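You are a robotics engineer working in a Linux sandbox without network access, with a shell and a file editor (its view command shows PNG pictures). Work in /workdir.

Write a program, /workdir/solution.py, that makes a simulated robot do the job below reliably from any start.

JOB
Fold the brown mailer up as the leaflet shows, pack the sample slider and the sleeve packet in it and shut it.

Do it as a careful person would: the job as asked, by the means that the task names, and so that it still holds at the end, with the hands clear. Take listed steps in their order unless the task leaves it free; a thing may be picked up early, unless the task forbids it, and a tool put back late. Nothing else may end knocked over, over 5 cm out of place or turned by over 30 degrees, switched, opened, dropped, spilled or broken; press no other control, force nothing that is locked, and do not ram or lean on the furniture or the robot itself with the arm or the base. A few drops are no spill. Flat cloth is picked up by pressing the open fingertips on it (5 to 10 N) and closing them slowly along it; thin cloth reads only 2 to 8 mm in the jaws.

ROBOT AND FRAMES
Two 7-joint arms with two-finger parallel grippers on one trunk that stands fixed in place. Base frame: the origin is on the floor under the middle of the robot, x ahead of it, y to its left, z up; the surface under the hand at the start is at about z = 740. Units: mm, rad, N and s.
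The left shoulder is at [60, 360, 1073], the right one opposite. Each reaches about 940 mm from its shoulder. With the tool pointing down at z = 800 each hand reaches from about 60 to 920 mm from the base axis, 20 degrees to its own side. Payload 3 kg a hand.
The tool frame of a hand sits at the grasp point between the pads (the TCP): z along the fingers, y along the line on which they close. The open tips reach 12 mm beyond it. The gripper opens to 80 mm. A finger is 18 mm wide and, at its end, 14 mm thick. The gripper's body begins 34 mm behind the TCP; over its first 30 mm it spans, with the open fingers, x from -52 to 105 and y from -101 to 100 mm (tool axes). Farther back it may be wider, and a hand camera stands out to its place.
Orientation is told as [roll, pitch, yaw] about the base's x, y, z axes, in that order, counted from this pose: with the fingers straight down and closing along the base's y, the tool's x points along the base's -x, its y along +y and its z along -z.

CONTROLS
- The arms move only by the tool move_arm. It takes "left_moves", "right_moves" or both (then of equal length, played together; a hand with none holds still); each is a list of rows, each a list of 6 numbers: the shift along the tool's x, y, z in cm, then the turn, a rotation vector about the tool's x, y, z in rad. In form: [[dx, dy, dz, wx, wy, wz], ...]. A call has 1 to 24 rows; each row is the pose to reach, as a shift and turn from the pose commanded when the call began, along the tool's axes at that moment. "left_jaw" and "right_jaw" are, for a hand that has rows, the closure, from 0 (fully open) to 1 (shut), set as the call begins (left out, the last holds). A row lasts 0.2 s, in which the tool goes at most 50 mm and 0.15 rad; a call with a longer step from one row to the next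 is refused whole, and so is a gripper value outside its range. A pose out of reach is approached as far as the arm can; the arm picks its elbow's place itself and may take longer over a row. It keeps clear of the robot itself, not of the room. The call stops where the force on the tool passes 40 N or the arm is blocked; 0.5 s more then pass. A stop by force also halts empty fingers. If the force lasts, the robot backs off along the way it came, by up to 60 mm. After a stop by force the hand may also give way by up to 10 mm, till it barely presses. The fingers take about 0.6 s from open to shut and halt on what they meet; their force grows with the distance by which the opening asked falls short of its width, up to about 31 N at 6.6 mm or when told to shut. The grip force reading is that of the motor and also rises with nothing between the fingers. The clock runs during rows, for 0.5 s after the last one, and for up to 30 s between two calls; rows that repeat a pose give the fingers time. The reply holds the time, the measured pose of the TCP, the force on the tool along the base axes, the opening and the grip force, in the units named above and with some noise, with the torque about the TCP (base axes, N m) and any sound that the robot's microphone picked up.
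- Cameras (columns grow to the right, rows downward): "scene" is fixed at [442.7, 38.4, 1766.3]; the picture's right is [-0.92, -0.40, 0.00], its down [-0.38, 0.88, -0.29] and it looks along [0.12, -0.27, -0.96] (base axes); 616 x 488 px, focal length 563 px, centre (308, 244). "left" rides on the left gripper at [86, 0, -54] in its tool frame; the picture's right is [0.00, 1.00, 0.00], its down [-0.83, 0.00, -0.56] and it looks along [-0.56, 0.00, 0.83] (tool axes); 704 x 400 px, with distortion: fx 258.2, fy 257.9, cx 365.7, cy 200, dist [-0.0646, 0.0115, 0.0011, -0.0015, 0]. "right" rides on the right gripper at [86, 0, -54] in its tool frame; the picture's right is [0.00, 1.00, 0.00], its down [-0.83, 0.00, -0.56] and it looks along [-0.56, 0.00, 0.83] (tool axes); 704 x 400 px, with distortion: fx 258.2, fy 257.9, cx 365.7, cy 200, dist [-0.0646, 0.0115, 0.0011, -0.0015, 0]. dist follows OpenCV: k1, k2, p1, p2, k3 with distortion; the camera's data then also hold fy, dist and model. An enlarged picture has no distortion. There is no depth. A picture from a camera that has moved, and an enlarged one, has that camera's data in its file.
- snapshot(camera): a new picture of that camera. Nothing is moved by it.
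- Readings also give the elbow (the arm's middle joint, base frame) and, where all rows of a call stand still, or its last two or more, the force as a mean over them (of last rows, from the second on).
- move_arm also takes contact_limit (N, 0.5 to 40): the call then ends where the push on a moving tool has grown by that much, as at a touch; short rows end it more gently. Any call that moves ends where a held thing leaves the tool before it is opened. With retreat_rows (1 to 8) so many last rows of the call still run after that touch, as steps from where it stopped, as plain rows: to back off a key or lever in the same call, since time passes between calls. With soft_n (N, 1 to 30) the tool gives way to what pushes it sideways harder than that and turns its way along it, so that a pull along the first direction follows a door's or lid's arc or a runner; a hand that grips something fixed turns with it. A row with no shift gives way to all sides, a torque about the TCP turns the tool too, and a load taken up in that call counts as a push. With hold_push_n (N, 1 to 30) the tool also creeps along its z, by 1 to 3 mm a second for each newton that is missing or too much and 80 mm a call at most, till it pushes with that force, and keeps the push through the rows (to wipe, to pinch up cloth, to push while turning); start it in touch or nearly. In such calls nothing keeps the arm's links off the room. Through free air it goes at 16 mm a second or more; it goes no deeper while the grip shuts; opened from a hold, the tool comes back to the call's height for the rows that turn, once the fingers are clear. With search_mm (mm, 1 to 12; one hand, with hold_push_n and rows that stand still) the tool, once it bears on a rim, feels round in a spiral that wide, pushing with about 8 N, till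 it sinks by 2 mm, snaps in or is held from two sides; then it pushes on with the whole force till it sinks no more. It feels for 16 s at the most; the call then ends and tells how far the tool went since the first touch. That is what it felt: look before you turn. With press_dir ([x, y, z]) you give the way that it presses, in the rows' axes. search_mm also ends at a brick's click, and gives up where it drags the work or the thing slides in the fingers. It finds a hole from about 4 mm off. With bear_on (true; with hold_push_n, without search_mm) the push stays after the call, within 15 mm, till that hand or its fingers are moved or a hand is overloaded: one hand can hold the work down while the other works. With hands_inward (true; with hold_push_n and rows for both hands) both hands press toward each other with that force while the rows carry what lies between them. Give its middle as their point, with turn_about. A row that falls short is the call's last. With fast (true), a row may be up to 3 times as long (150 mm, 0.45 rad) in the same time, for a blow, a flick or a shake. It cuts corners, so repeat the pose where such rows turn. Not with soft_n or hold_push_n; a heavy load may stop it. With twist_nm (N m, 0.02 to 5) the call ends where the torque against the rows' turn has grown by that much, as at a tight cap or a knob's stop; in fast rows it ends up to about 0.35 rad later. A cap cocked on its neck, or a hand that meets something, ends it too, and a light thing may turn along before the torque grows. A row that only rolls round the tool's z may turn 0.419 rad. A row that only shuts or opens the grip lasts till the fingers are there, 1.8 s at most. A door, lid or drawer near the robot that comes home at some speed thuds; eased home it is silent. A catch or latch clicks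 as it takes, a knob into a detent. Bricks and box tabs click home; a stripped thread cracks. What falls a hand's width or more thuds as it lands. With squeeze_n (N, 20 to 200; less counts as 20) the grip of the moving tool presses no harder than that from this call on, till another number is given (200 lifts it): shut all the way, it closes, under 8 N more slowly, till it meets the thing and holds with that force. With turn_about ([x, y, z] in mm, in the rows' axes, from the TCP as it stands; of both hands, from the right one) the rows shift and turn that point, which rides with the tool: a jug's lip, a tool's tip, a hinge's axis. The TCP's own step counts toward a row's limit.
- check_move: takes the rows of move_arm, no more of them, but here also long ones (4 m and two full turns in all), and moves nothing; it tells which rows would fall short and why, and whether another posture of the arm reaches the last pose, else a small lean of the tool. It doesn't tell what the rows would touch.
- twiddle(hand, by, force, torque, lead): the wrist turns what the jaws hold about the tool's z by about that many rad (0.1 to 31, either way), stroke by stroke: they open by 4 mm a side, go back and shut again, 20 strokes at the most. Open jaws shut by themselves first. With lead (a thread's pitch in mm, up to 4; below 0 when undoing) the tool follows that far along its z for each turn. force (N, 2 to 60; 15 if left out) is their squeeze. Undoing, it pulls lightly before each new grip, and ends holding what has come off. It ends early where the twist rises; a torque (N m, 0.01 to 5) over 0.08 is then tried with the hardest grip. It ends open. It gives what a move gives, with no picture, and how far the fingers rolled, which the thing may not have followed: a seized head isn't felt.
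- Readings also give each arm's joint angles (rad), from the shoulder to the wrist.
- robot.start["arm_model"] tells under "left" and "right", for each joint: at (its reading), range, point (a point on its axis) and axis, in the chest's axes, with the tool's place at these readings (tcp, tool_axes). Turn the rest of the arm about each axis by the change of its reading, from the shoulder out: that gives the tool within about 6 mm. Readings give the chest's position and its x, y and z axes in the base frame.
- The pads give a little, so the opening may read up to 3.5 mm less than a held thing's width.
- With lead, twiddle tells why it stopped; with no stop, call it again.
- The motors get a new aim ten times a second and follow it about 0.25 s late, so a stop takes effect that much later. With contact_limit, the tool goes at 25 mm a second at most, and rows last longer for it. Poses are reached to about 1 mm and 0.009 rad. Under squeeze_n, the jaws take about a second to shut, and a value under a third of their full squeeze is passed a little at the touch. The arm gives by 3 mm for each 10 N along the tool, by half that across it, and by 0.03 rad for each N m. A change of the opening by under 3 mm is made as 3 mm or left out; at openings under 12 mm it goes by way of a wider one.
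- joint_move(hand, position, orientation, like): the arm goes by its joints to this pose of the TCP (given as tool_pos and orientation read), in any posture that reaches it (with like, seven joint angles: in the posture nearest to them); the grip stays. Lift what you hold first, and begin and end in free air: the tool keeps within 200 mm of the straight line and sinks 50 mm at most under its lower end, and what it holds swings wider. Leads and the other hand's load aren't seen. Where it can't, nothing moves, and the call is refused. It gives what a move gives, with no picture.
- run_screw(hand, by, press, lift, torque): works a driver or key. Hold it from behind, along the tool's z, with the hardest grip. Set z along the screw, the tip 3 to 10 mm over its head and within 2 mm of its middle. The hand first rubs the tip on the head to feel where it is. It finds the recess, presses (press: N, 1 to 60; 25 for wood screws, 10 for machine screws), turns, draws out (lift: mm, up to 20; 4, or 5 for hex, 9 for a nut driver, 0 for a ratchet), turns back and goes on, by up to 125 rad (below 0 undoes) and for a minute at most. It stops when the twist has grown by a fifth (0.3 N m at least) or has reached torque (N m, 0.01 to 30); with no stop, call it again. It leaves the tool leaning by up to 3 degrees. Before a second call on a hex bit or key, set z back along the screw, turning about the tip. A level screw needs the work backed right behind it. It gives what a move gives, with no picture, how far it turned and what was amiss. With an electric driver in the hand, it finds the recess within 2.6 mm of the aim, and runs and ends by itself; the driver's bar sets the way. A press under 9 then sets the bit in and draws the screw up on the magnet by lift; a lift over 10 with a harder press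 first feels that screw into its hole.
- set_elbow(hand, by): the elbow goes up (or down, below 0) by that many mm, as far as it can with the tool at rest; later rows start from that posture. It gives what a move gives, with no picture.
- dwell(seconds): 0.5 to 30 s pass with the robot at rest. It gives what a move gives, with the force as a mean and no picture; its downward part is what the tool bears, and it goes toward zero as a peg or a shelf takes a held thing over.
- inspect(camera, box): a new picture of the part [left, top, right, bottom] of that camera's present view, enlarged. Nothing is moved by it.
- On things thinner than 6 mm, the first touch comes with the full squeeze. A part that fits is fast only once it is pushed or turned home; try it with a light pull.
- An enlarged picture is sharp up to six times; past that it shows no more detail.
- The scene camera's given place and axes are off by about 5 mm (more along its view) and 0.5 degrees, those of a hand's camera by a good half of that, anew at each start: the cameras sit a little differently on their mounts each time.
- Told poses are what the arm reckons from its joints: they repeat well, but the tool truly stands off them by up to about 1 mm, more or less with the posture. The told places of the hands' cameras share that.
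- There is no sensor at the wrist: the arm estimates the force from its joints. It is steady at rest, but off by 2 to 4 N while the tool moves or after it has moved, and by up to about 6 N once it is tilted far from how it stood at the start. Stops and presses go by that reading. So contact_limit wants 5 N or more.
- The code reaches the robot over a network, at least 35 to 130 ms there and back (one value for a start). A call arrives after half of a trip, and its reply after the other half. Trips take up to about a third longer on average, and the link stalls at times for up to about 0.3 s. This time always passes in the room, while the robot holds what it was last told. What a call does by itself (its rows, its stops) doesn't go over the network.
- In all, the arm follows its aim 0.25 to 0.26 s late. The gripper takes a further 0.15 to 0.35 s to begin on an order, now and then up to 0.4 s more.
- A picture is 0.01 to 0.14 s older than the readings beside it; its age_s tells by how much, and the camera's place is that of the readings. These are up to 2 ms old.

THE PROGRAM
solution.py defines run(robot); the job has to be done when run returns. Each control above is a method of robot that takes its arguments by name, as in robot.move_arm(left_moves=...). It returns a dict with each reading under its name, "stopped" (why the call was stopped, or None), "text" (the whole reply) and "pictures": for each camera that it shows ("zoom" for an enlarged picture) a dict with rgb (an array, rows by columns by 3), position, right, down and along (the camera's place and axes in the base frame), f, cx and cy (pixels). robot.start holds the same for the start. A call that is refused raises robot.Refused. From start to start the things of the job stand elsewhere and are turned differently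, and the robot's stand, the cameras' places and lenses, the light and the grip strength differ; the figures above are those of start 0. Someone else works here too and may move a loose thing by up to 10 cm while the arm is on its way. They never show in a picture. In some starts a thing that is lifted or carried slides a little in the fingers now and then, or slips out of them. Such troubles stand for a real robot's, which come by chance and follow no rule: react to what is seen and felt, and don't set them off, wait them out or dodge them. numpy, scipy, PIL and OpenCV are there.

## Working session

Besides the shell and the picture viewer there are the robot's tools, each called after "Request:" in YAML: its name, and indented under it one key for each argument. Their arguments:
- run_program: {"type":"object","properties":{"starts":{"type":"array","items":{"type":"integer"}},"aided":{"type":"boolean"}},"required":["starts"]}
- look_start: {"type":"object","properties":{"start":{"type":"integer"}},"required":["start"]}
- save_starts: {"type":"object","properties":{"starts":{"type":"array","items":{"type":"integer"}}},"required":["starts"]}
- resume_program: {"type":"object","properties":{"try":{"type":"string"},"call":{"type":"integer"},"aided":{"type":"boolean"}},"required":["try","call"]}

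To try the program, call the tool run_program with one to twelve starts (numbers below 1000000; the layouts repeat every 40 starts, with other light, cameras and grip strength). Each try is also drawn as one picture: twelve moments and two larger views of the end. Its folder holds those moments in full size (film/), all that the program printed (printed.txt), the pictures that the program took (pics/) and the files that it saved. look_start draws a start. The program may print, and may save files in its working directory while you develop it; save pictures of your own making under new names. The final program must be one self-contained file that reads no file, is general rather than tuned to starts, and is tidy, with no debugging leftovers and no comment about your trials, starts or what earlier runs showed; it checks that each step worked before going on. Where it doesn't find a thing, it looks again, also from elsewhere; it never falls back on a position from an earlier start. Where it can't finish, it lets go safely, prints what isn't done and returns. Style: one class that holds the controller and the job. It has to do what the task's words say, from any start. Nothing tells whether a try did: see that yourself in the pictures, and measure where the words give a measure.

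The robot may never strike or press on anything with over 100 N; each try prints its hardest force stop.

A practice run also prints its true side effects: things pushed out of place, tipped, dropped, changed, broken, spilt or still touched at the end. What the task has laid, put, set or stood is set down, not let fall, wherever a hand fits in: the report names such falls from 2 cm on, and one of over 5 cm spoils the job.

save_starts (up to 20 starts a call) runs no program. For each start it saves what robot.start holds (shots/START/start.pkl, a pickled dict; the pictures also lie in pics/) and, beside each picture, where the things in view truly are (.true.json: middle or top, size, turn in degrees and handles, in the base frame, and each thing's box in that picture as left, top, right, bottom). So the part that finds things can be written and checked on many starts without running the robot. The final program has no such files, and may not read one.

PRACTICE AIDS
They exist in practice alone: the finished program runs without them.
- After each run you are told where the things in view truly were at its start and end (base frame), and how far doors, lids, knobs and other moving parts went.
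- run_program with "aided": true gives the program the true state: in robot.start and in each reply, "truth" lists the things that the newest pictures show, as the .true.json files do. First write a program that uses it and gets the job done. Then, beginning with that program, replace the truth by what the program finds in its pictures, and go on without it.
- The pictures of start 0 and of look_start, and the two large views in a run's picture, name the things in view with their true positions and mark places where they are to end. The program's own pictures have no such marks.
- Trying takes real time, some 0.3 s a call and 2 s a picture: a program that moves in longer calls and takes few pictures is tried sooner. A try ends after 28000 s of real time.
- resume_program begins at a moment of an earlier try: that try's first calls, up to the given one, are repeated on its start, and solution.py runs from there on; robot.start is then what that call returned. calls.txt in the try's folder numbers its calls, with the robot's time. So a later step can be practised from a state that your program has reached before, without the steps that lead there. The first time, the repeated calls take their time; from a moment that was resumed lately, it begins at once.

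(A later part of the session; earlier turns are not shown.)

View /tmp/m0.png

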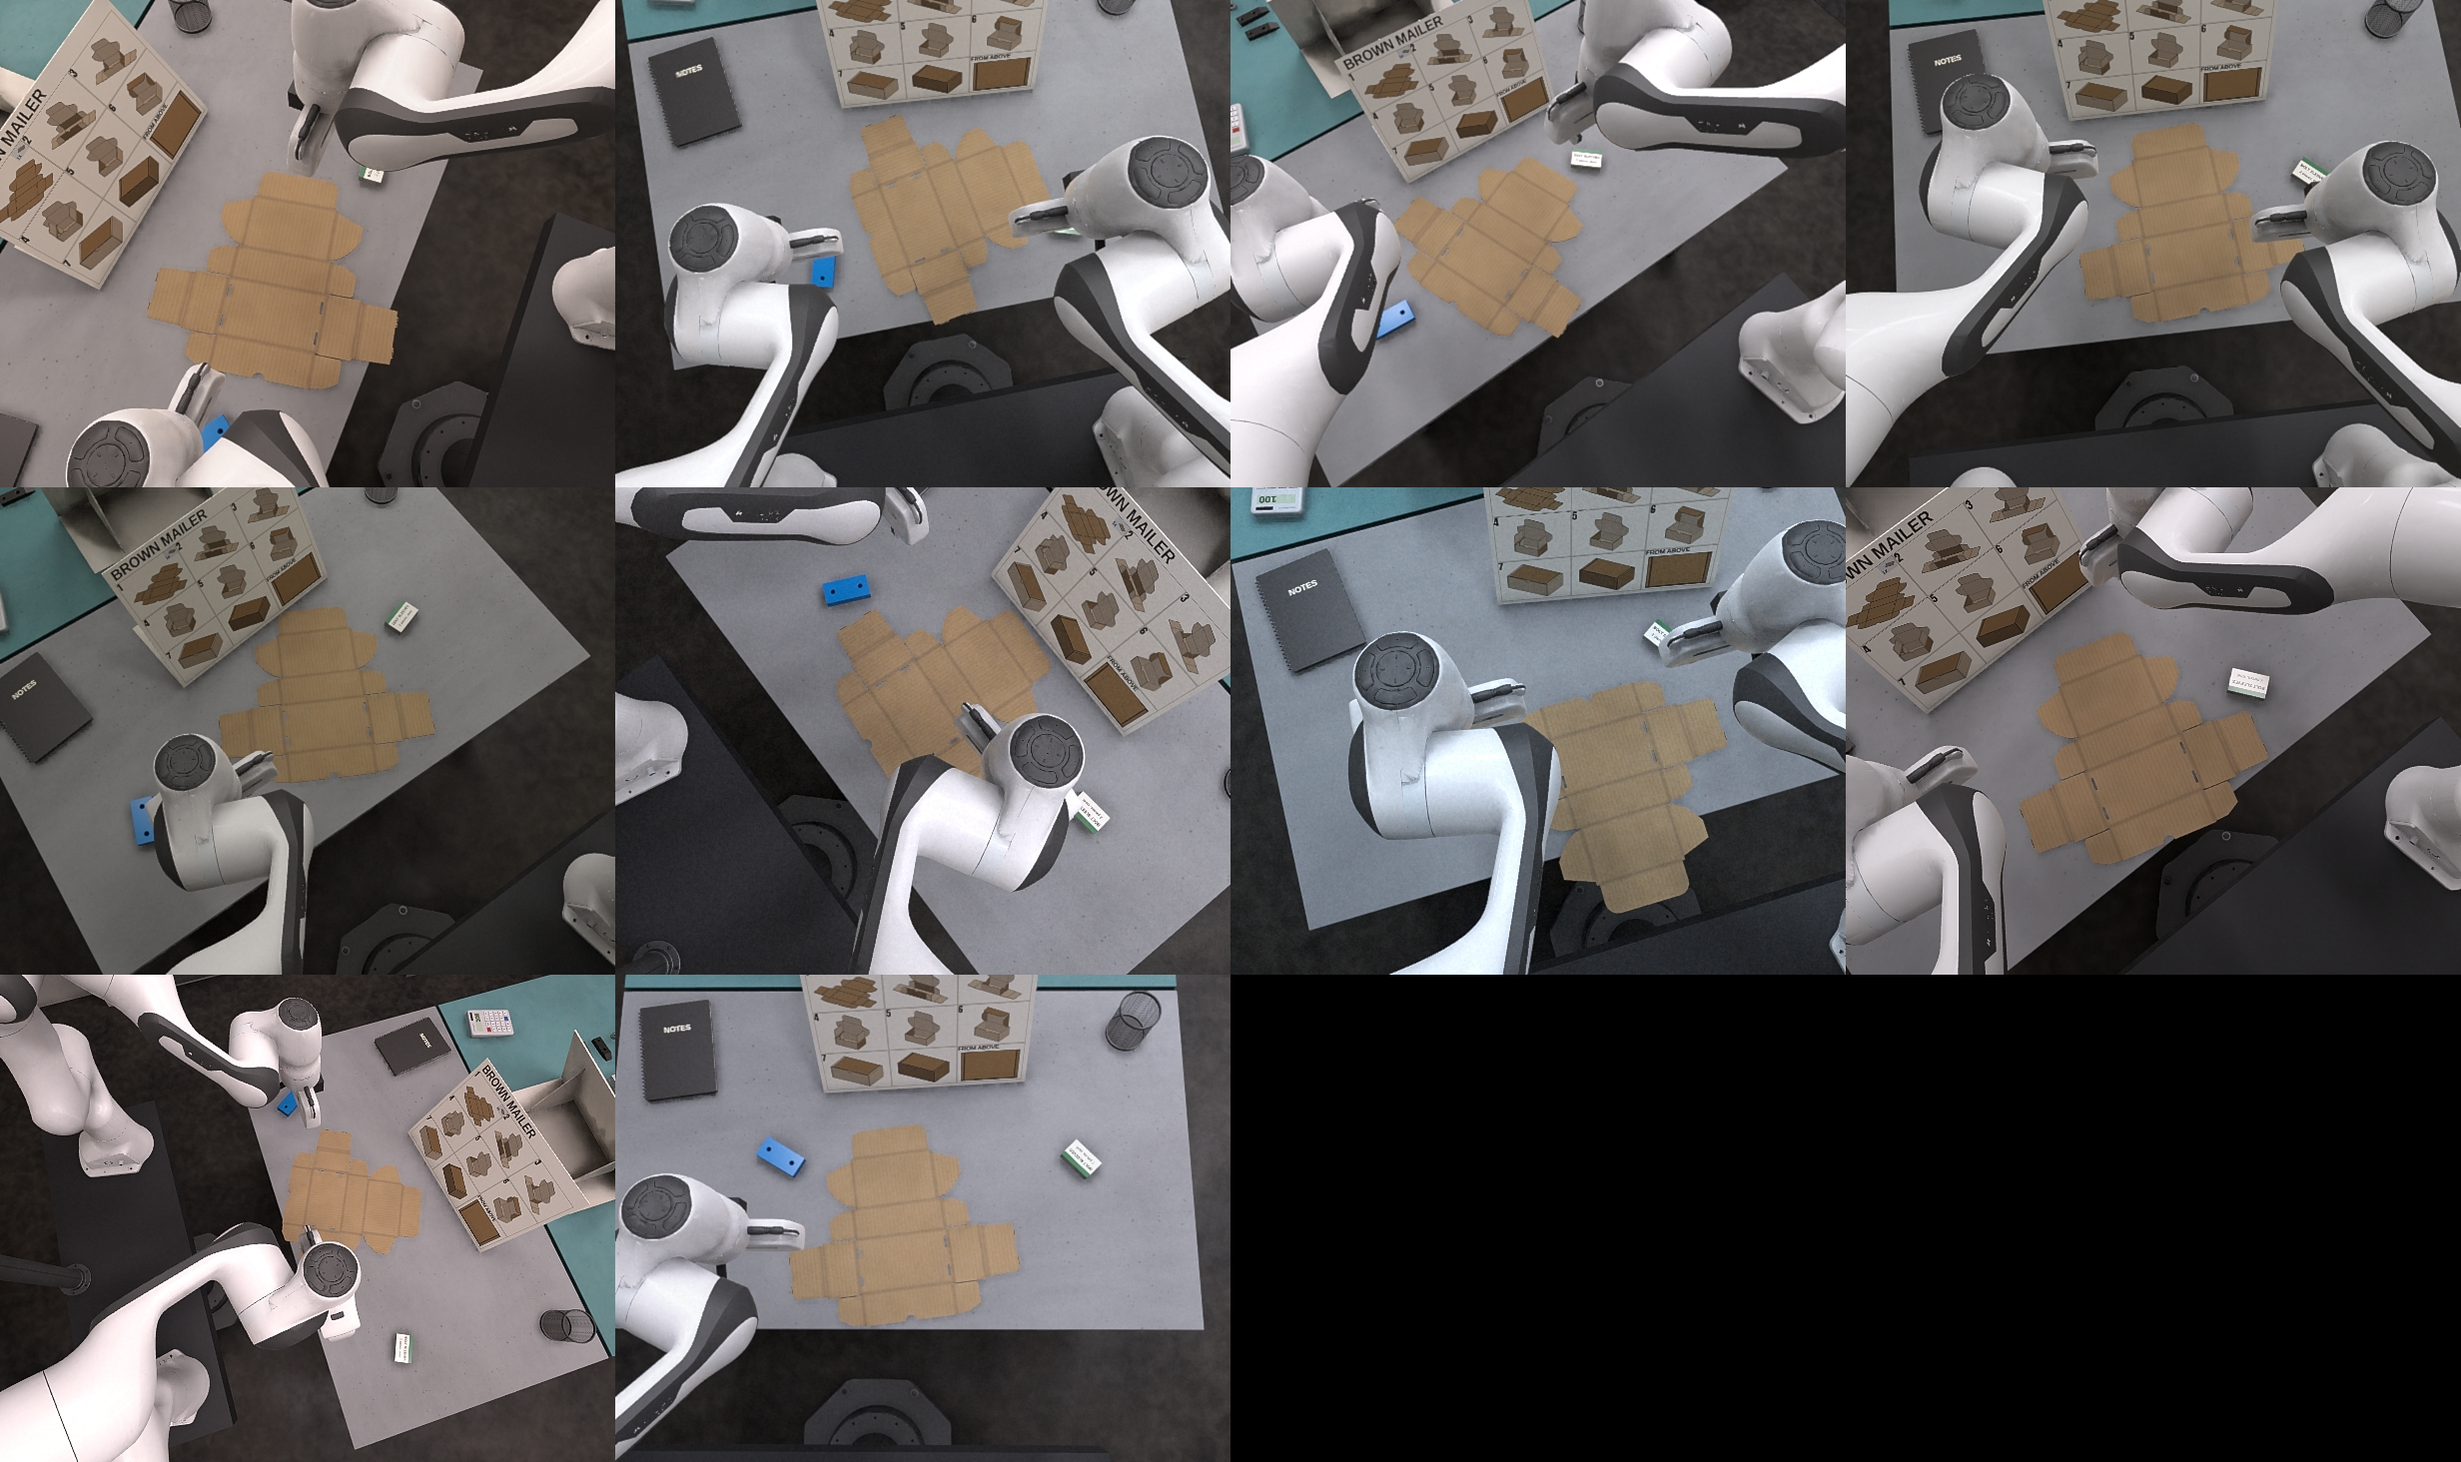

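View /tmp/m1.png

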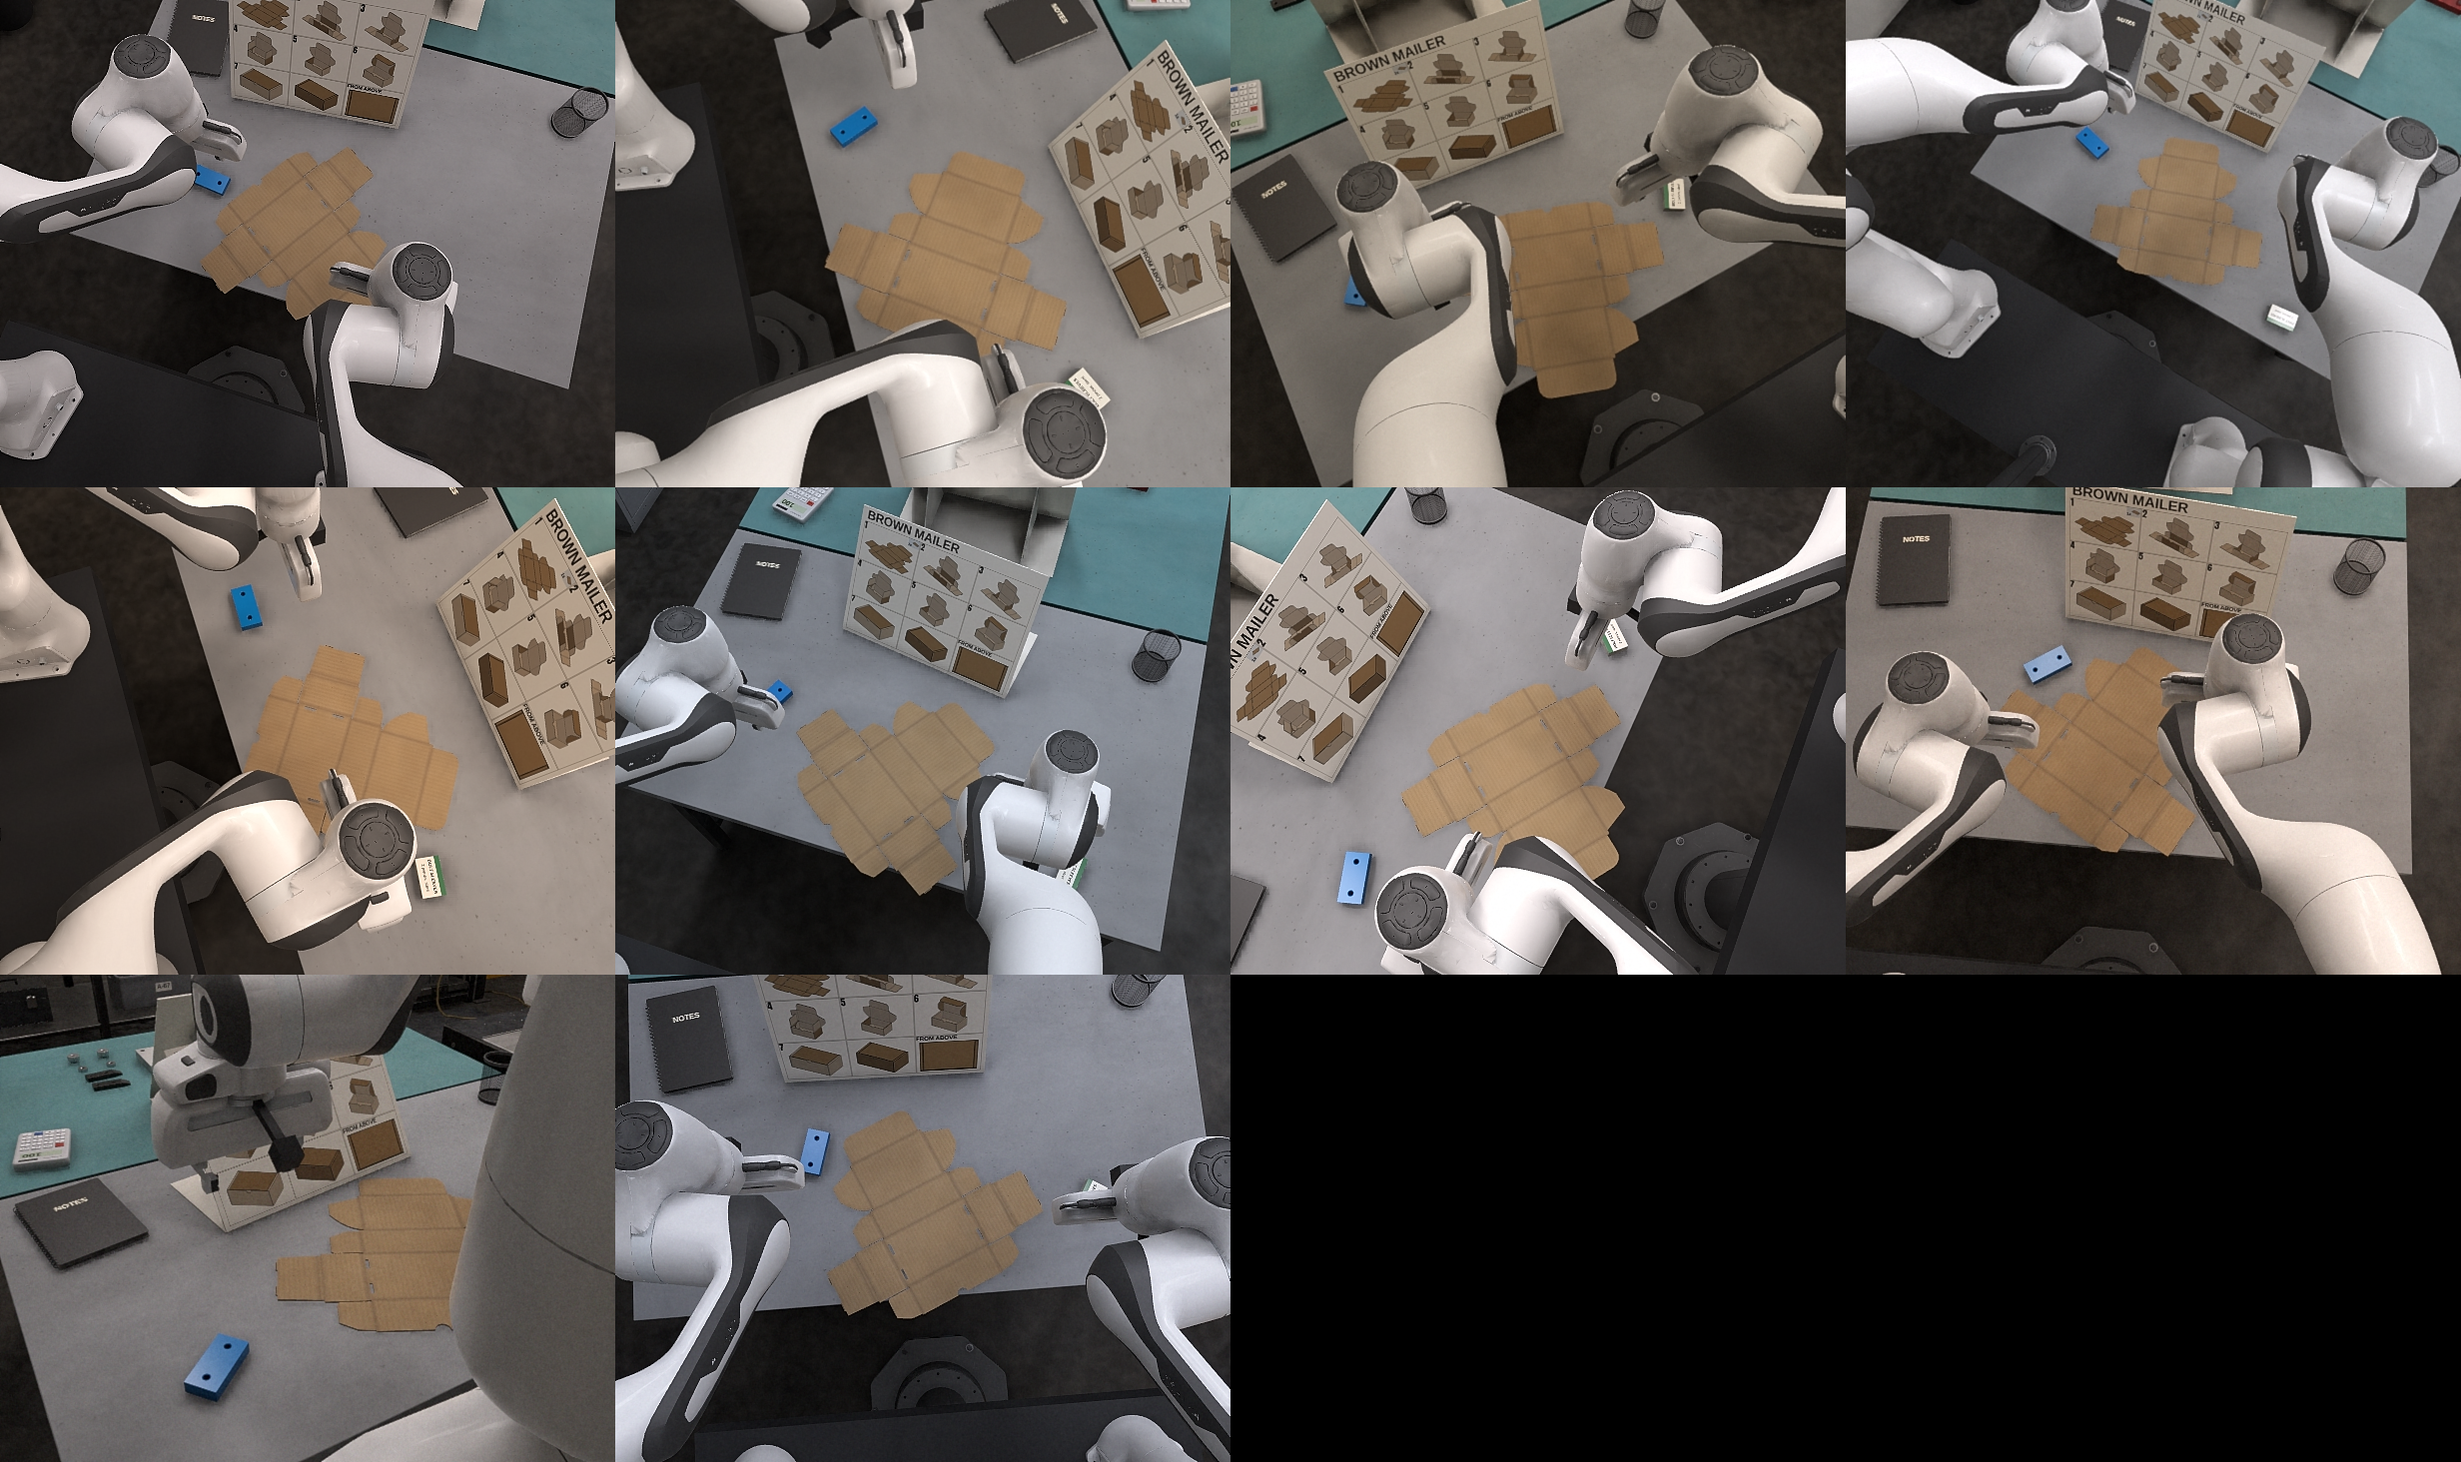

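```bash
cd /workdir; cat > solution.py <<'EOF'
import numpy as np, json
from PIL import Image
def run(robot):
    print(json.dumps(robot.start.get('truth')))
    r=robot.joint_move(hand='left',position=[350,600,1100],orientation=[0,0,0])
    r=robot.joint_move(hand='right',position=[350,-600,1100],orientation=[0,0,0])
    r=robot.snapshot(camera='scene')
    print(r['text'])
    print(json.dumps(r.get('truth')))
    for b in ([100,30,300,190],[200,150,400,390]):
        r=robot.inspect(camera='scene',box=b)
    r=robot.joint_move(hand='right',position=[680,-20,1050],orientation=[0,-0.35,0])
    r=robot.snapshot(camera='right')
    print(r['text'])
    for b in ([200,50,520,330],[240,60,400,200],[330,60,490,200],[240,160,400,300],[330,160,490,300]):
        r=robot.inspect(camera='right',box=b)
EOF
```

```text
(no output)
```

Request:
run_program:
  starts: [2]
  aided: true

```text
start 2: the program ran to its end; ended at 8 s after 12 calls; force stops 0; side effects: none; picture: runs/003_start2/film.png
truly, at the start (base frame, mm): brown mailer middle [555.0, 36.0, 741.0], turned -158.0 degrees; sample slider middle [558.0, 264.0, 749.0], turned -95.0 degrees; brown mailer inside top [556.0, 32.0, 743.0], turned -158.0 degrees; sleeve packet middle [632.0, -302.0, 749.0], turned -132.0 degrees; brown mailer left front ear middle [629.0, 156.0, 741.0], turned to -0.0 degrees (shut 90.0, open 0.0); brown mailer front wall middle [523.0, 115.0, 741.0], turned to 0.0 degrees (shut 90.0, open 0.0); brown mailer left outer wall middle [671.0, 82.0, 741.0], turned to -0.0 degrees (shut 90.0, open 0.0); brown mailer left wall top middle [703.0, 95.0, 741.0], turned to 0.0 degrees (shut 90.0, open 0.0); brown mailer left inner wall middle [735.0, 108.0, 741.0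], turned to 0.0 degrees (shut 90.0, open 0.0); brown mailer right lid wing middle [520.0, -161.0, 741.0], turned to 0.0 degrees (shut 90.0, open 0.0); brown mailer tuck flap middle [647.0, -196.0, 741.0], turned to -0.0 degrees (shut 90.0, open 0.0); brown mailer lid middle [618.0, -122.0, 741.0], turned to -0.0 degrees (shut 90.0, open 0.0); brown mailer right back ear middle [480.0, -84.0, 741.0], turned to 0.0 degrees (shut 90.0, open 0.0); brown mailer right front ear middle [418.0, 72.0, 741.0], turned to -0.0 degrees (shut 90.0, open 0.0); brown mailer left back ear middle [692.0, 0.0, 741.0], turned to 0.0 degrees (shut 90.0, open 0.0); brown mailer back wall middle [587.0, -44.0, 741.0], turned to -0.0 degrees (shut 90.0, open 0.0)
truly, at the end (base frame, mm): brown mailer middle [555.0, 36.0, 741.0], turned -158.0 degrees; sample slider middle [558.0, 264.0, 749.0], turned -95.0 degrees; brown mailer inside top [556.0, 32.0, 743.0], turned -158.0 degrees; sleeve packet middle [632.0, -302.0, 749.0], turned -132.0 degrees; brown mailer left back ear middle [692.0, 0.0, 741.0], turned to 0.0 degrees (shut 90.0, open 0.0); brown mailer left lid wing middle [715.0, -83.0, 741.0], turned to 0.0 degrees (shut 90.0, open 0.0); brown mailer back wall middle [587.0, -44.0, 741.0], turned to -0.0 degrees (shut 90.0, open 0.0); brown mailer left outer wall middle [671.0, 82.0, 741.0], turned to -0.0 degrees (shut 90.0, open 0.0); brown mailer lid middle [618.0, -122.0, 741.0], turned to -0.0 degrees (shut 90.0, open 0.0); brown mailer left wall top middle [703.0, 95.0, 741.0], turned to 0.0 degrees (shut 90.0, open 0.0); leaflet middle [911.0, -133.0, 873.0], turned -92.0 degrees; brown mailer left inner wall middle [735.0, 108.0, 741.0], turned to 0.0 degrees (shut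 90.0, open 0.0); brown mailer tuck flap middle [647.0, -196.0, 741.0], turned to -0.0 degrees (shut 90.0, open 0.0); brown mailer left front ear middle [629.0, 156.0, 741.0], turned to -0.0 degrees (shut 90.0, open 0.0); brown mailer front wall middle [523.0, 115.0, 741.0], turned to 0.0 degrees (shut 90.0, open 0.0); brown mailer right back ear middle [480.0, -84.0, 741.0], turned to 0.0 degrees (shut 90.0, open 0.0)
truly, parts that move: brown mailer left front ear turns from 90 (shut) to 0 (open) degrees: -0 at the start, -0 to -0 on the way, -0 at the end; brown mailer front wall turns from 90 (shut) to 0 (open) degrees: 0 at the start, 0 to 0 on the way, 0 at the end; brown mailer left outer wall turns from 90 (shut) to 0 (open) degrees: -0 at the start, -0 to -0 on the way, -0 at the end; brown mailer left wall top turns from 90 (shut) to 0 (open) degrees: 0 at the start, 0 to 0 on the way, 0 at the end; brown mailer left inner wall turns from 90 (shut) to 0 (open) degrees: 0 at the start, 0 to 0 on the way, 0 at the end; brown mailer right lid wing turns from 90 (shut) to 0 (open) degrees: 0 at the start, 0 to 0 on the way, 0 at the end; brown mailer tuck flap turns from 90 (shut) to 0 (open) degrees: -0 at the start, -0 to -0 on the way, -0 at the end; brown mailer lid turns from 90 (shut) to 0 (open) degrees: -0 at the start, -0 to -0 on the way, -0 at the end
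1.0], "now": -0.0, "shut_open": [90.0, 0.0]}, {"name": "brown mailer left wall top", "centre": [703.0, 95.0, 741.0], "moves": "turns", "axis": [0.37, -0.93, 0.0], "pivot": [700.0, 94.0, 741.0], "now": 0.0, "shut_open": [90.0, 0.0]}, {"name": "brown mailer left inner wall", "centre": [735.0, 108.0, 741.0], "handles": [[757.0, 116.0, 741.0]], "moves": "turns", "axis": [0.37, -0.93, 0.0], "pivot": [706.0, 96.0, 741.0], "now": 0.0, "shut_open": [90.0, 0.0]}, {"name": "brown mailer right lid wing", "centre": [520.0, -161.0, 741.0], "handles": [[503.0, -179.0, 741.0]], "moves": "turns", "axis": [-0.37, 0.93, 0.0], "pivot": [541.0, -150.0, 741.0], "now": 0.0, "shut_open": [90.0, 0.0]}, {"name": "brown mailer tuck flap", "centre": [647.0, -196.0, 741.0], "handles": [[655.0, -215.0, 741.0]], "moves": "turns", "axis": [-0.93, -0.37, 0.0], "pivot": [637.0, -170.0, 741.0], "now": -0.0, "shut_open": [90.0, 0.0]}, {"name": "brown mailer lid", "centre": [618.0, -122.0, 741.0], "moves": "turns", "axis": [-0.93, -0.37, 0.0], "pivot": [598.0, -73.0, 741.0], "now": -0.0, "shut_open": [90.0, 0.0]}, {"name": "brown mailer right back ear", "centre": [480.0, -84.0, 741.0], "handles": [[462.0, -88.0, 741.0]], "moves": "turns", "axis": [-0.37, 0.93, 0.0], "pivot": [503.0, -78.0, 741.0], "now": 0.0, "shut_open": [90.0, 0.0]}, {"name": "brown mailer right front ear", "centre": [418.0, 72.0, 741.0], "handles": [[403.0, 62.0, 741.0]], "moves": "turns", "axis": [-0.37, 0.93, 0.0], "pivot": [439.0, 83.0, 741.0], "now": -0.0, "shut_open": [90.0, 0.0]}, {"name": "brown mailer left back ear", "centre": [692.0, 0.0, 741.0], "handles": [[707.0, 10.0, 741.0]], "moves": "turns", "axis": [0.37, -0.93, 0.0], "pivot": [670.0, -11.0, 741.0], "now": 0.0, "shut_open": [90.0, 0.0]}, {"name": "brown mailer back wall",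 "centre": [587.0, -44.0, 741.0], "moves": "turns", "axis": [-0.93, -0.37, 0.0], "pivot": [575.0, -14.0, 741.0], "now": -0.0, "shut_open": [90.0, 0.0]}]
taken
[{"name": "brown mailer", "centre": [555.0, 36.0, 741.0], "size": [186.0, 108.0, 3.0], "yaw": -158.0, "tilt": 0, "foot_top_z": [740.0, 743.0]}, {"name": "sample slider", "centre": [558.0, 264.0, 749.0], "size": [90.0, 44.0, 18.0], "yaw": -95.0, "tilt": 0, "foot_top_z": [740.0, 758.0]}, {"name": "brown mailer inside", "top": [556.0, 32.0, 743.0], "size": [142.0, 81.0], "yaw": -158.0}, {"name": "sleeve packet", "centre": [632.0, -302.0, 749.0], "size": [70.0, 44.0, 19.0], "yaw": -132.0, "tilt": 0, "foot_top_z": [740.0, 759.0]}]
taken
```

```bash
cd /workdir; ls -R runs/003_start2; cat runs/003_start2/calls.txt
```

```text
runs/003_start2:
calls.txt
film
film.png
pics
printed.txt
solution.py

runs/003_start2/film:
00_0s.png
01_0s.png
02_0s.png
03_5s.png
04_5s.png
05_5s.png
06_5s.png
07_5s.png
08_5s.png
09_8s.png
10_8s.png
11_8s.png

runs/003_start2/pics:
000_left.json
000_left.png
000_right.json
000_right.png
000_scene.json
000_scene.png
003_scene.json
003_scene.png
004_zoom.json
004_zoom.png
005_zoom.json
005_zoom.png
007_right.json
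007_right.png
008_zoom.json
008_zoom.png
009_zoom.json
009_zoom.png
010_zoom.json
010_zoom.png
011_zoom.json
011_zoom.png
012_zoom.json
012_zoom.png
1 2.7 s joint_move
2 4.4 s joint_move
3 4.5 s snapshot
4 4.6 s inspect
5 4.7 s inspect
6 7.8 s joint_move
7 7.9 s snapshot
8 8.0 s inspect
9 8.1 s inspect
10 8.2 s inspect
11 8.3 s inspect
12 8.4 s inspect
```

View /workdir/runs/003_start2/film.png

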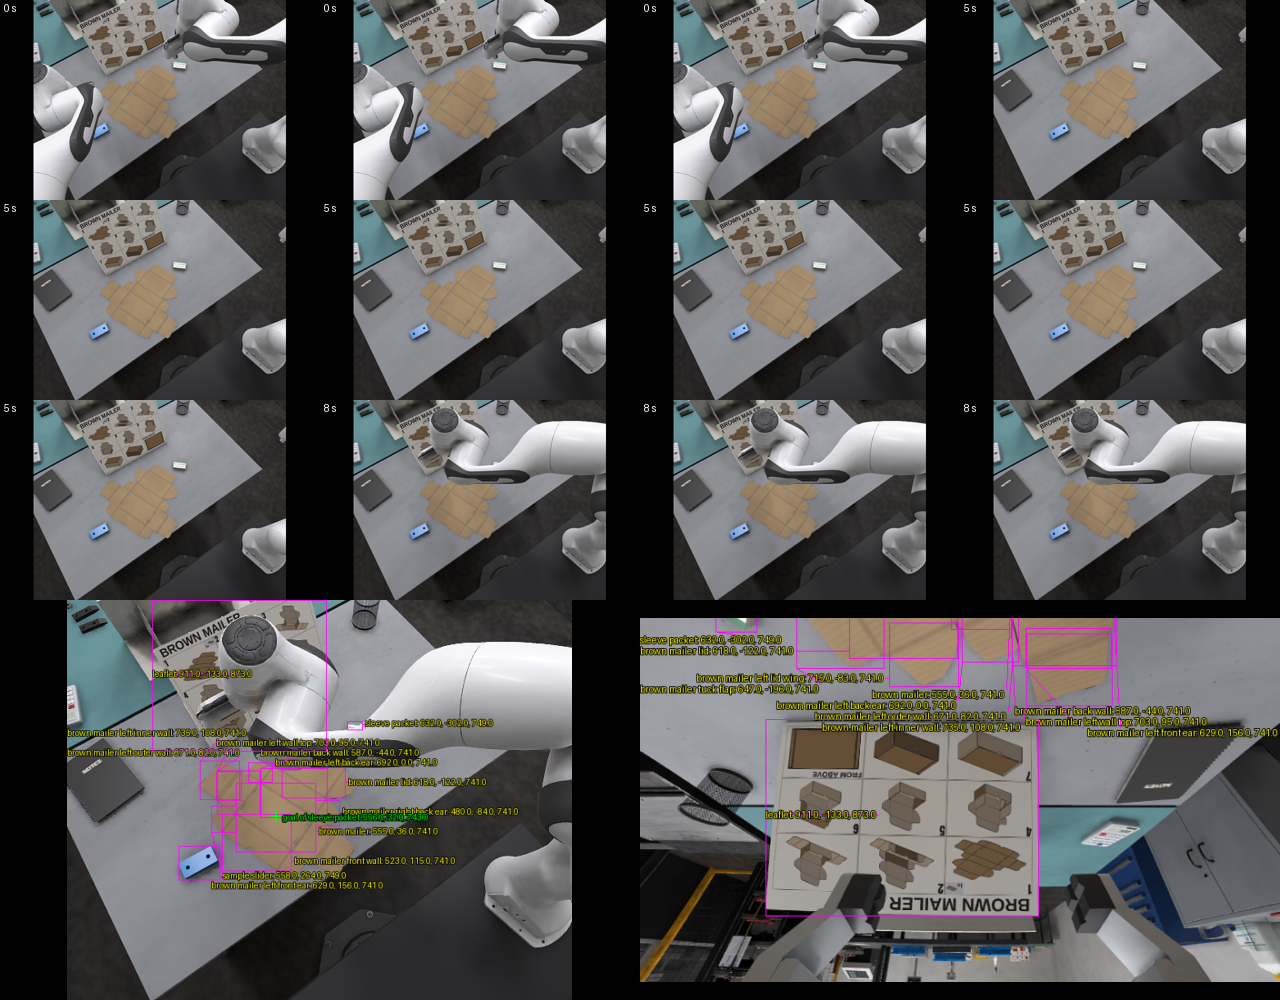

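```bash
cd /workdir; cat > solution.py <<'EOF'
import numpy as np, json
from PIL import Image
def run(robot):
    r=robot.joint_move(hand='left',position=[350,600,1100],orientation=[0,0,0])
    r=robot.joint_move(hand='right',position=[680,-130,1080],orientation=[0,-0.2,0])
    r=robot.snapshot(camera='right')
    p=r['pictures']['right']
    import cv2
    # leaflet
    def proj(P):
        d=np.array(P)-p['position']
        v=np.array([d@p['right'],d@p['down'],d@p['along']])
        K=np.array([[p['f'],0,p['cx']],[0,p['fy'],p['cy']],[0,0,1]])
        return cv2.projectPoints(v[None],np.zeros(3),np.zeros(3),K,np.array(p['dist'],float))[0].ravel()
    for i,(x,z) in enumerate([(925,925),(885,860),(845,790)]):
        for j,y in enumerate([0,-133,-266]):
            u,v=proj([x,y,z])
            r=robot.inspect(camera='right',box=[int(u-55),int(v-42),int(u+55),int(v+42)])
            Image.fromarray(r['pictures']['zoom']['rgb'][::-1,::-1]).save(f'leaf{i}{j}.png')
    r=robot.joint_move(hand='right',position=[560,0,1100],orientation=[0,0.6,0])
    r=robot.snapshot(camera='right')
    r=robot.inspect(camera='right',box=[150,0,580,400])
    r=robot.joint_move(hand='right',position=[560,36,900],orientation=[0,0.3,0])
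    r=robot.snapshot(camera='right')
    for b in ([250,0,500,150],[250,150,500,330]):
        r=robot.inspect(camera='right',box=b)
EOF
```

```text
(no output)
```

Request:
run_program:
  starts: [2]

```text
start 2: the program ran to its end; ended at 11 s after 19 calls; force stops 0; side effects: none; picture: runs/004_start2/film.png
truly, at the start (base frame, mm): brown mailer middle [555.0, 36.0, 741.0], turned -158.0 degrees; sample slider middle [558.0, 264.0, 749.0], turned -95.0 degrees; brown mailer inside top [556.0, 32.0, 743.0], turned -158.0 degrees; sleeve packet middle [632.0, -302.0, 749.0], turned -132.0 degrees; brown mailer left front ear middle [629.0, 156.0, 741.0], turned to -0.0 degrees (shut 90.0, open 0.0); brown mailer front wall middle [523.0, 115.0, 741.0], turned to 0.0 degrees (shut 90.0, open 0.0); brown mailer left outer wall middle [671.0, 82.0, 741.0], turned to -0.0 degrees (shut 90.0, open 0.0); brown mailer left wall top middle [703.0, 95.0, 741.0], turned to 0.0 degrees (shut 90.0, open 0.0); brown mailer left inner wall middle [735.0, 108.0, 741.0], turned to 0.0 degrees (shut 90.0, open 0.0); brown mailer right lid wing middle [520.0, -161.0, 741.0], turned to 0.0 degrees (shut 90.0, open 0.0); brown mailer tuck flap middle [647.0, -196.0, 741.0], turned to -0.0 degrees (shut 90.0, open 0.0); brown mailer lid middle [618.0, -122.0, 741.0], turned to -0.0 degrees (shut 90.0, open 0.0); brown mailer right back ear middle [480.0, -84.0, 741.0], turned to 0.0 degrees (shut 90.0, open 0.0); brown mailer right front ear middle [418.0, 72.0, 741.0], turned to -0.0 degrees (shut 90.0, open 0.0); brown mailer left back ear middle [692.0, 0.0, 741.0], turned to 0.0 degrees (shut 90.0, open 0.0); brown mailer back wall middle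 [587.0, -44.0, 741.0], turned to -0.0 degrees (shut 90.0, open 0.0)
truly, at the end (base frame, mm): brown mailer middle [555.0, 36.0, 741.0], turned -158.0 degrees; sample slider middle [558.0, 264.0, 749.0], turned -95.0 degrees; brown mailer inside top [556.0, 32.0, 743.0], turned -158.0 degrees; sleeve packet middle [632.0, -302.0, 749.0], turned -132.0 degrees; brown mailer back wall middle [587.0, -44.0, 741.0], turned to -0.0 degrees (shut 90.0, open 0.0); brown mailer front wall middle [523.0, 115.0, 741.0], turned to 0.0 degrees (shut 90.0, open 0.0); brown mailer left outer wall middle [671.0, 82.0, 741.0], turned to -0.0 degrees (shut 90.0, open 0.0); brown mailer right outer wall middle [439.0, -10.0, 741.0], turned to -0.0 degrees (shut 90.0, open 0.0); brown mailer left back ear middle [692.0, 0.0, 741.0], turned to 0.0 degrees (shut 90.0, open 0.0); brown mailer left front ear middle [629.0, 156.0, 741.0], turned to -0.0 degrees (shut 90.0, open 0.0); brown mailer right back ear middle [480.0, -84.0, 741.0], turned to 0.0 degrees (shut 90.0, open 0.0); brown mailer right front ear middle [418.0, 72.0, 741.0], turned to -0.0 degrees (shut 90.0, open 0.0); brown mailer left wall top middle [703.0, 95.0, 741.0], turned to 0.0 degrees (shut 90.0, open 0.0); brown mailer right wall top middle [406.0, -23.0, 741.0], turned to 0.0 degrees (shut 90.0, open 0.0); brown mailer lid middle [618.0, -122.0, 741.0], turned to -0.0 degrees (shut 90.0, open 0.0); brown mailer left inner wall middle [735.0, 108.0, 741.0], turned to 0.0 degrees (shut 90.0, open 0.0)
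truly, parts that move: brown mailer left front ear turns from 90 (shut) to 0 (open) degrees: -0 at the start, -0 to -0 on the way, -0 at the end; brown mailer front wall turns from 90 (shut) to 0 (open) degrees: 0 at the start, 0 to 0 on the way, 0 at the end; brown mailer left outer wall turns from 90 (shut) to 0 (open) degrees: -0 at the start, -0 to -0 on the way, -0 at the end; brown mailer left wall top turns from 90 (shut) to 0 (open) degrees: 0 at the start, 0 to 0 on the way, 0 at the end; brown mailer left inner wall turns from 90 (shut) to 0 (open) degrees: 0 at the start, 0 to 0 on the way, 0 at the end; brown mailer right lid wing turns from 90 (shut) to 0 (open) degrees: 0 at the start, 0 to 0 on the way, 0 at the end; brown mailer tuck flap turns from 90 (shut) to 0 (open) degrees: -0 at the start, -0 to -0 on the way, -0 at the end; brown mailer lid turns from 90 (shut) to 0 (open) degrees: -0 at the start, -0 to -0 on the way, -0 at the end
```

```bash
cd /workdir/runs/004_start2; ls . pics; python3 -c "
from PIL import Image
ims=[Image.open(f'leaf{i}{j}.png') for i in range(3) for j in range(3)]
w,h=ims[0].size;print(w,h)
W=Image.new('RGB',(w*3,h*3))
for k,im in enumerate(ims): W.paste(im,(w*(k%3),h*(k//3)))
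W.save('/tmp/leaf.png')
"
```

```text
.:
calls.txt
film
film.png
leaf00.png
leaf01.png
leaf02.png
leaf10.png
leaf11.png
leaf12.png
leaf20.png
leaf21.png
leaf22.png
pics
printed.txt
solution.py

pics:
000_left.json
000_left.png
000_right.json
000_right.png
000_scene.json
000_scene.png
003_right.json
003_right.png
004_zoom.json
004_zoom.png
005_zoom.json
005_zoom.png
006_zoom.json
006_zoom.png
007_zoom.json
007_zoom.png
008_zoom.json
008_zoom.png
010_zoom.json
010_zoom.png
011_zoom.json
011_zoom.png
012_zoom.json
012_zoom.png
013_zoom.json
013_zoom.png
015_right.json
015_right.png
016_zoom.json
016_zoom.png
019_right.json
019_right.png
020_zoom.json
020_zoom.png
021_zoom.json
021_zoom.png
704 397
```

View /tmp/leaf.png

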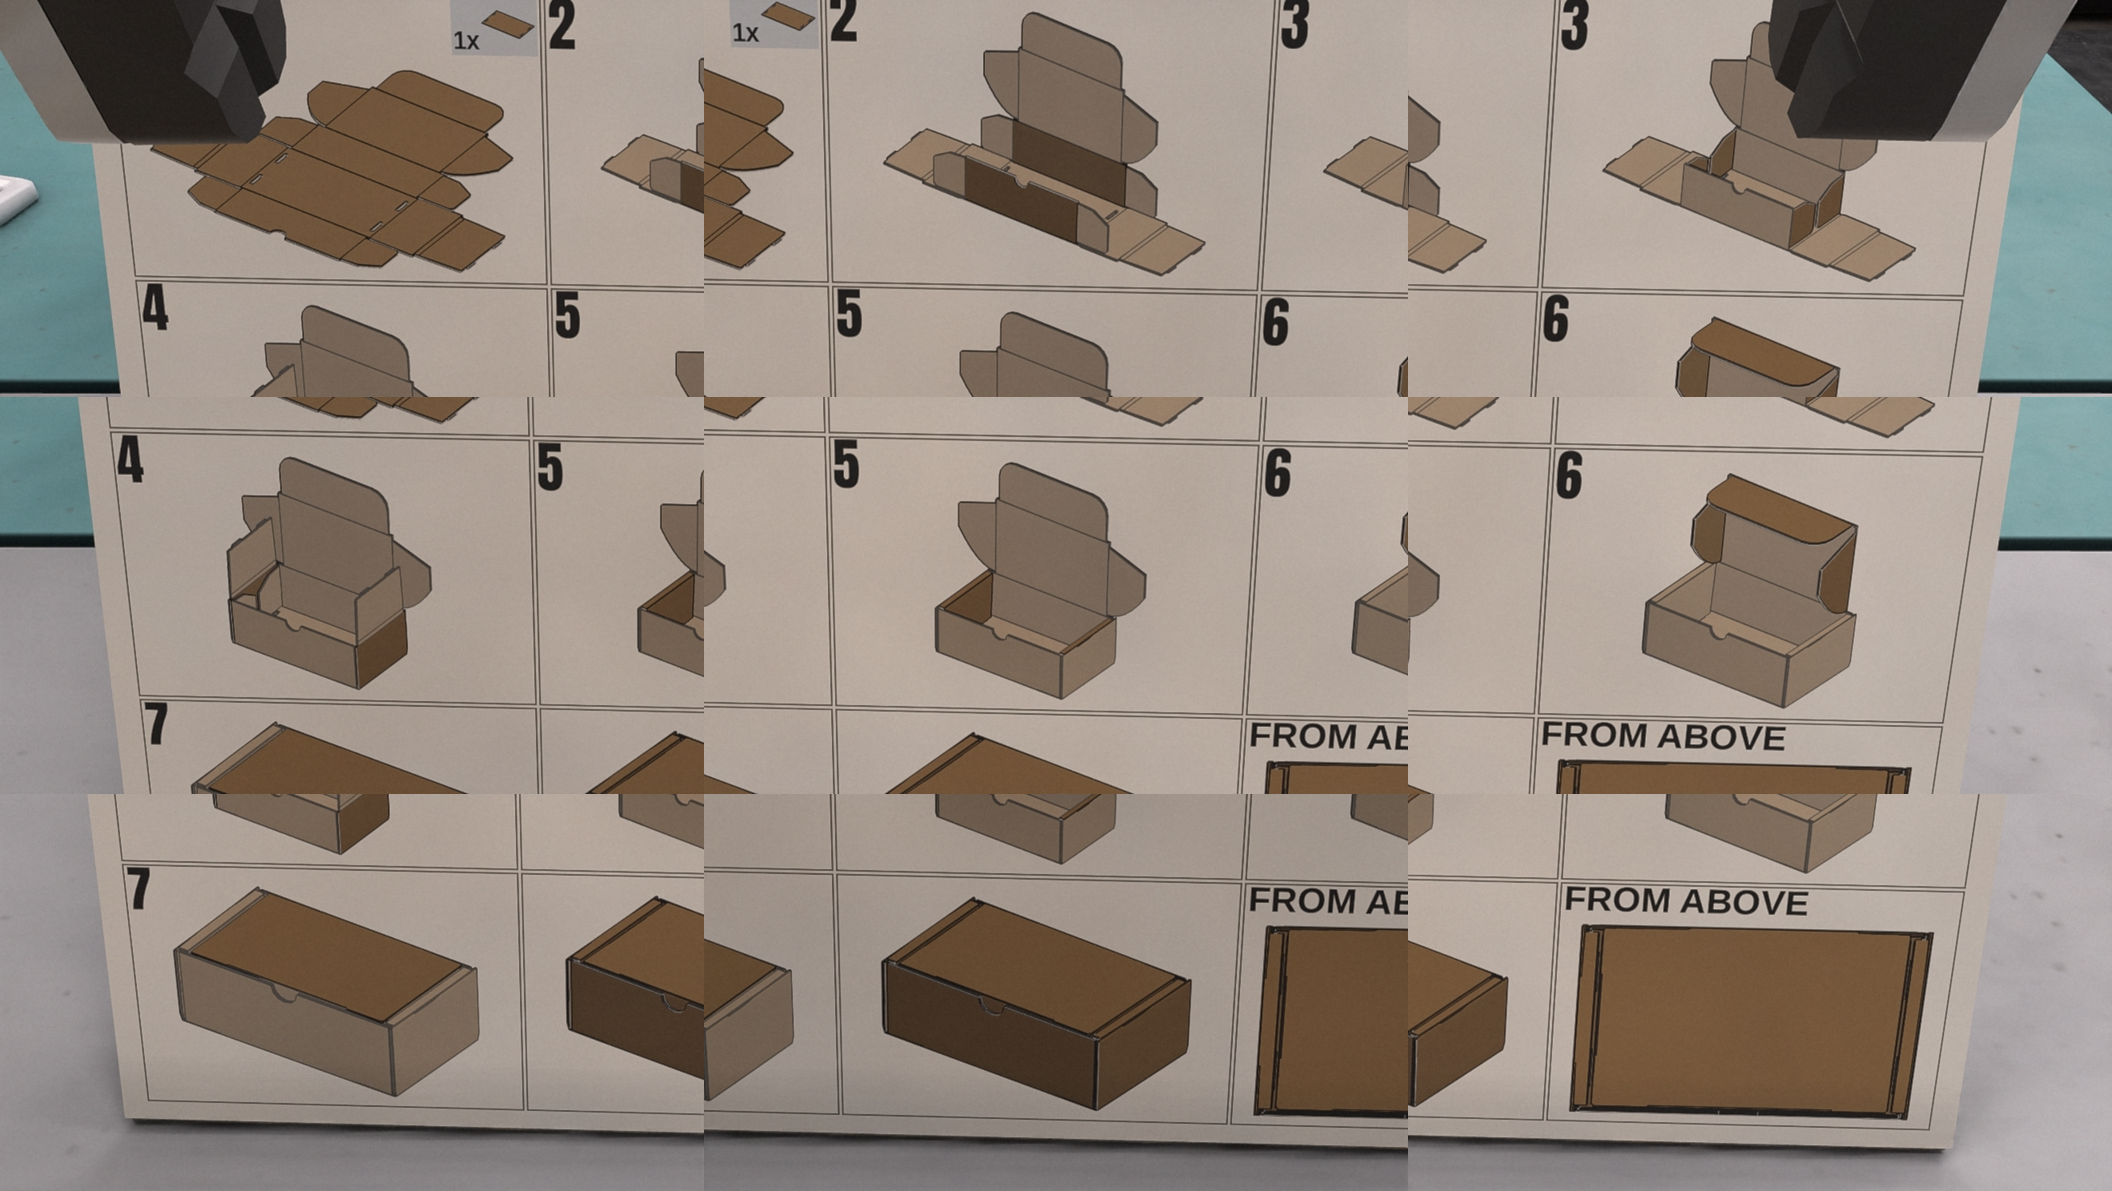

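View /workdir/runs/004_start2/pics/016_zoom.png

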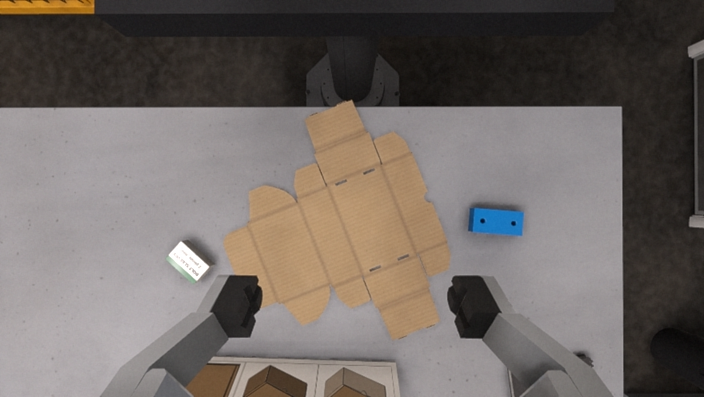

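View /workdir/runs/004_start2/pics/019_right.png

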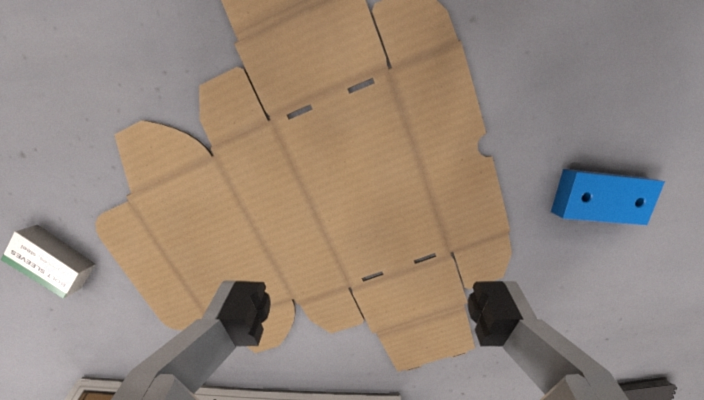

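View /workdir/runs/004_start2/pics/021_zoom.png

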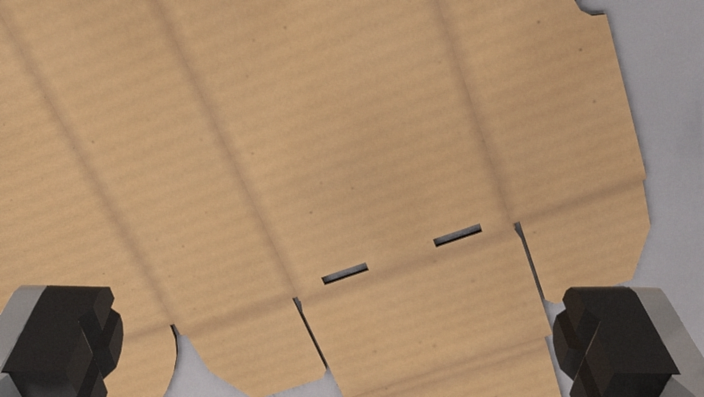

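```bash
cd /workdir/runs/004_start2; cat pics/016_zoom.json; cat pics/015_right.json; cat calls.txt
```

```text
{"position": [519.3, 1.2, 1193.0], "right": [0.0012, 1.0, 0.0005], "down": [1.0, -0.0012, -0.0043], "along": [-0.0043, 0.0005, -1.0], "f": 237.0, "cx": 351.3, "cy": 199.2, "age_s": 0.025}{"position": [519.2, 1.3, 1193.2], "right": [0.0011, 1.0, 0.0006], "down": [1.0, -0.0011, -0.0035], "along": [-0.0035, 0.0006, -1.0], "f": 258.2, "cx": 365.7, "cy": 200.0, "fy": 257.9, "dist": [-0.0646, 0.0115, 0.0011, -0.0015, 0], "model": "radial", "age_s": 0.026}1 2.1 s joint_move
2 3.6 s joint_move
3 3.7 s snapshot
4 3.8 s inspect
5 4.1 s inspect
6 4.4 s inspect
7 4.7 s inspect
8 5.2 s inspect
9 5.5 s inspect
10 5.9 s inspect
11 6.2 s inspect
12 6.6 s inspect
13 9.0 s joint_move
14 9.0 s snapshot
15 9.1 s inspect
16 10.9 s joint_move
17 11.0 s snapshot
18 11.1 s inspect
19 11.2 s inspect
```

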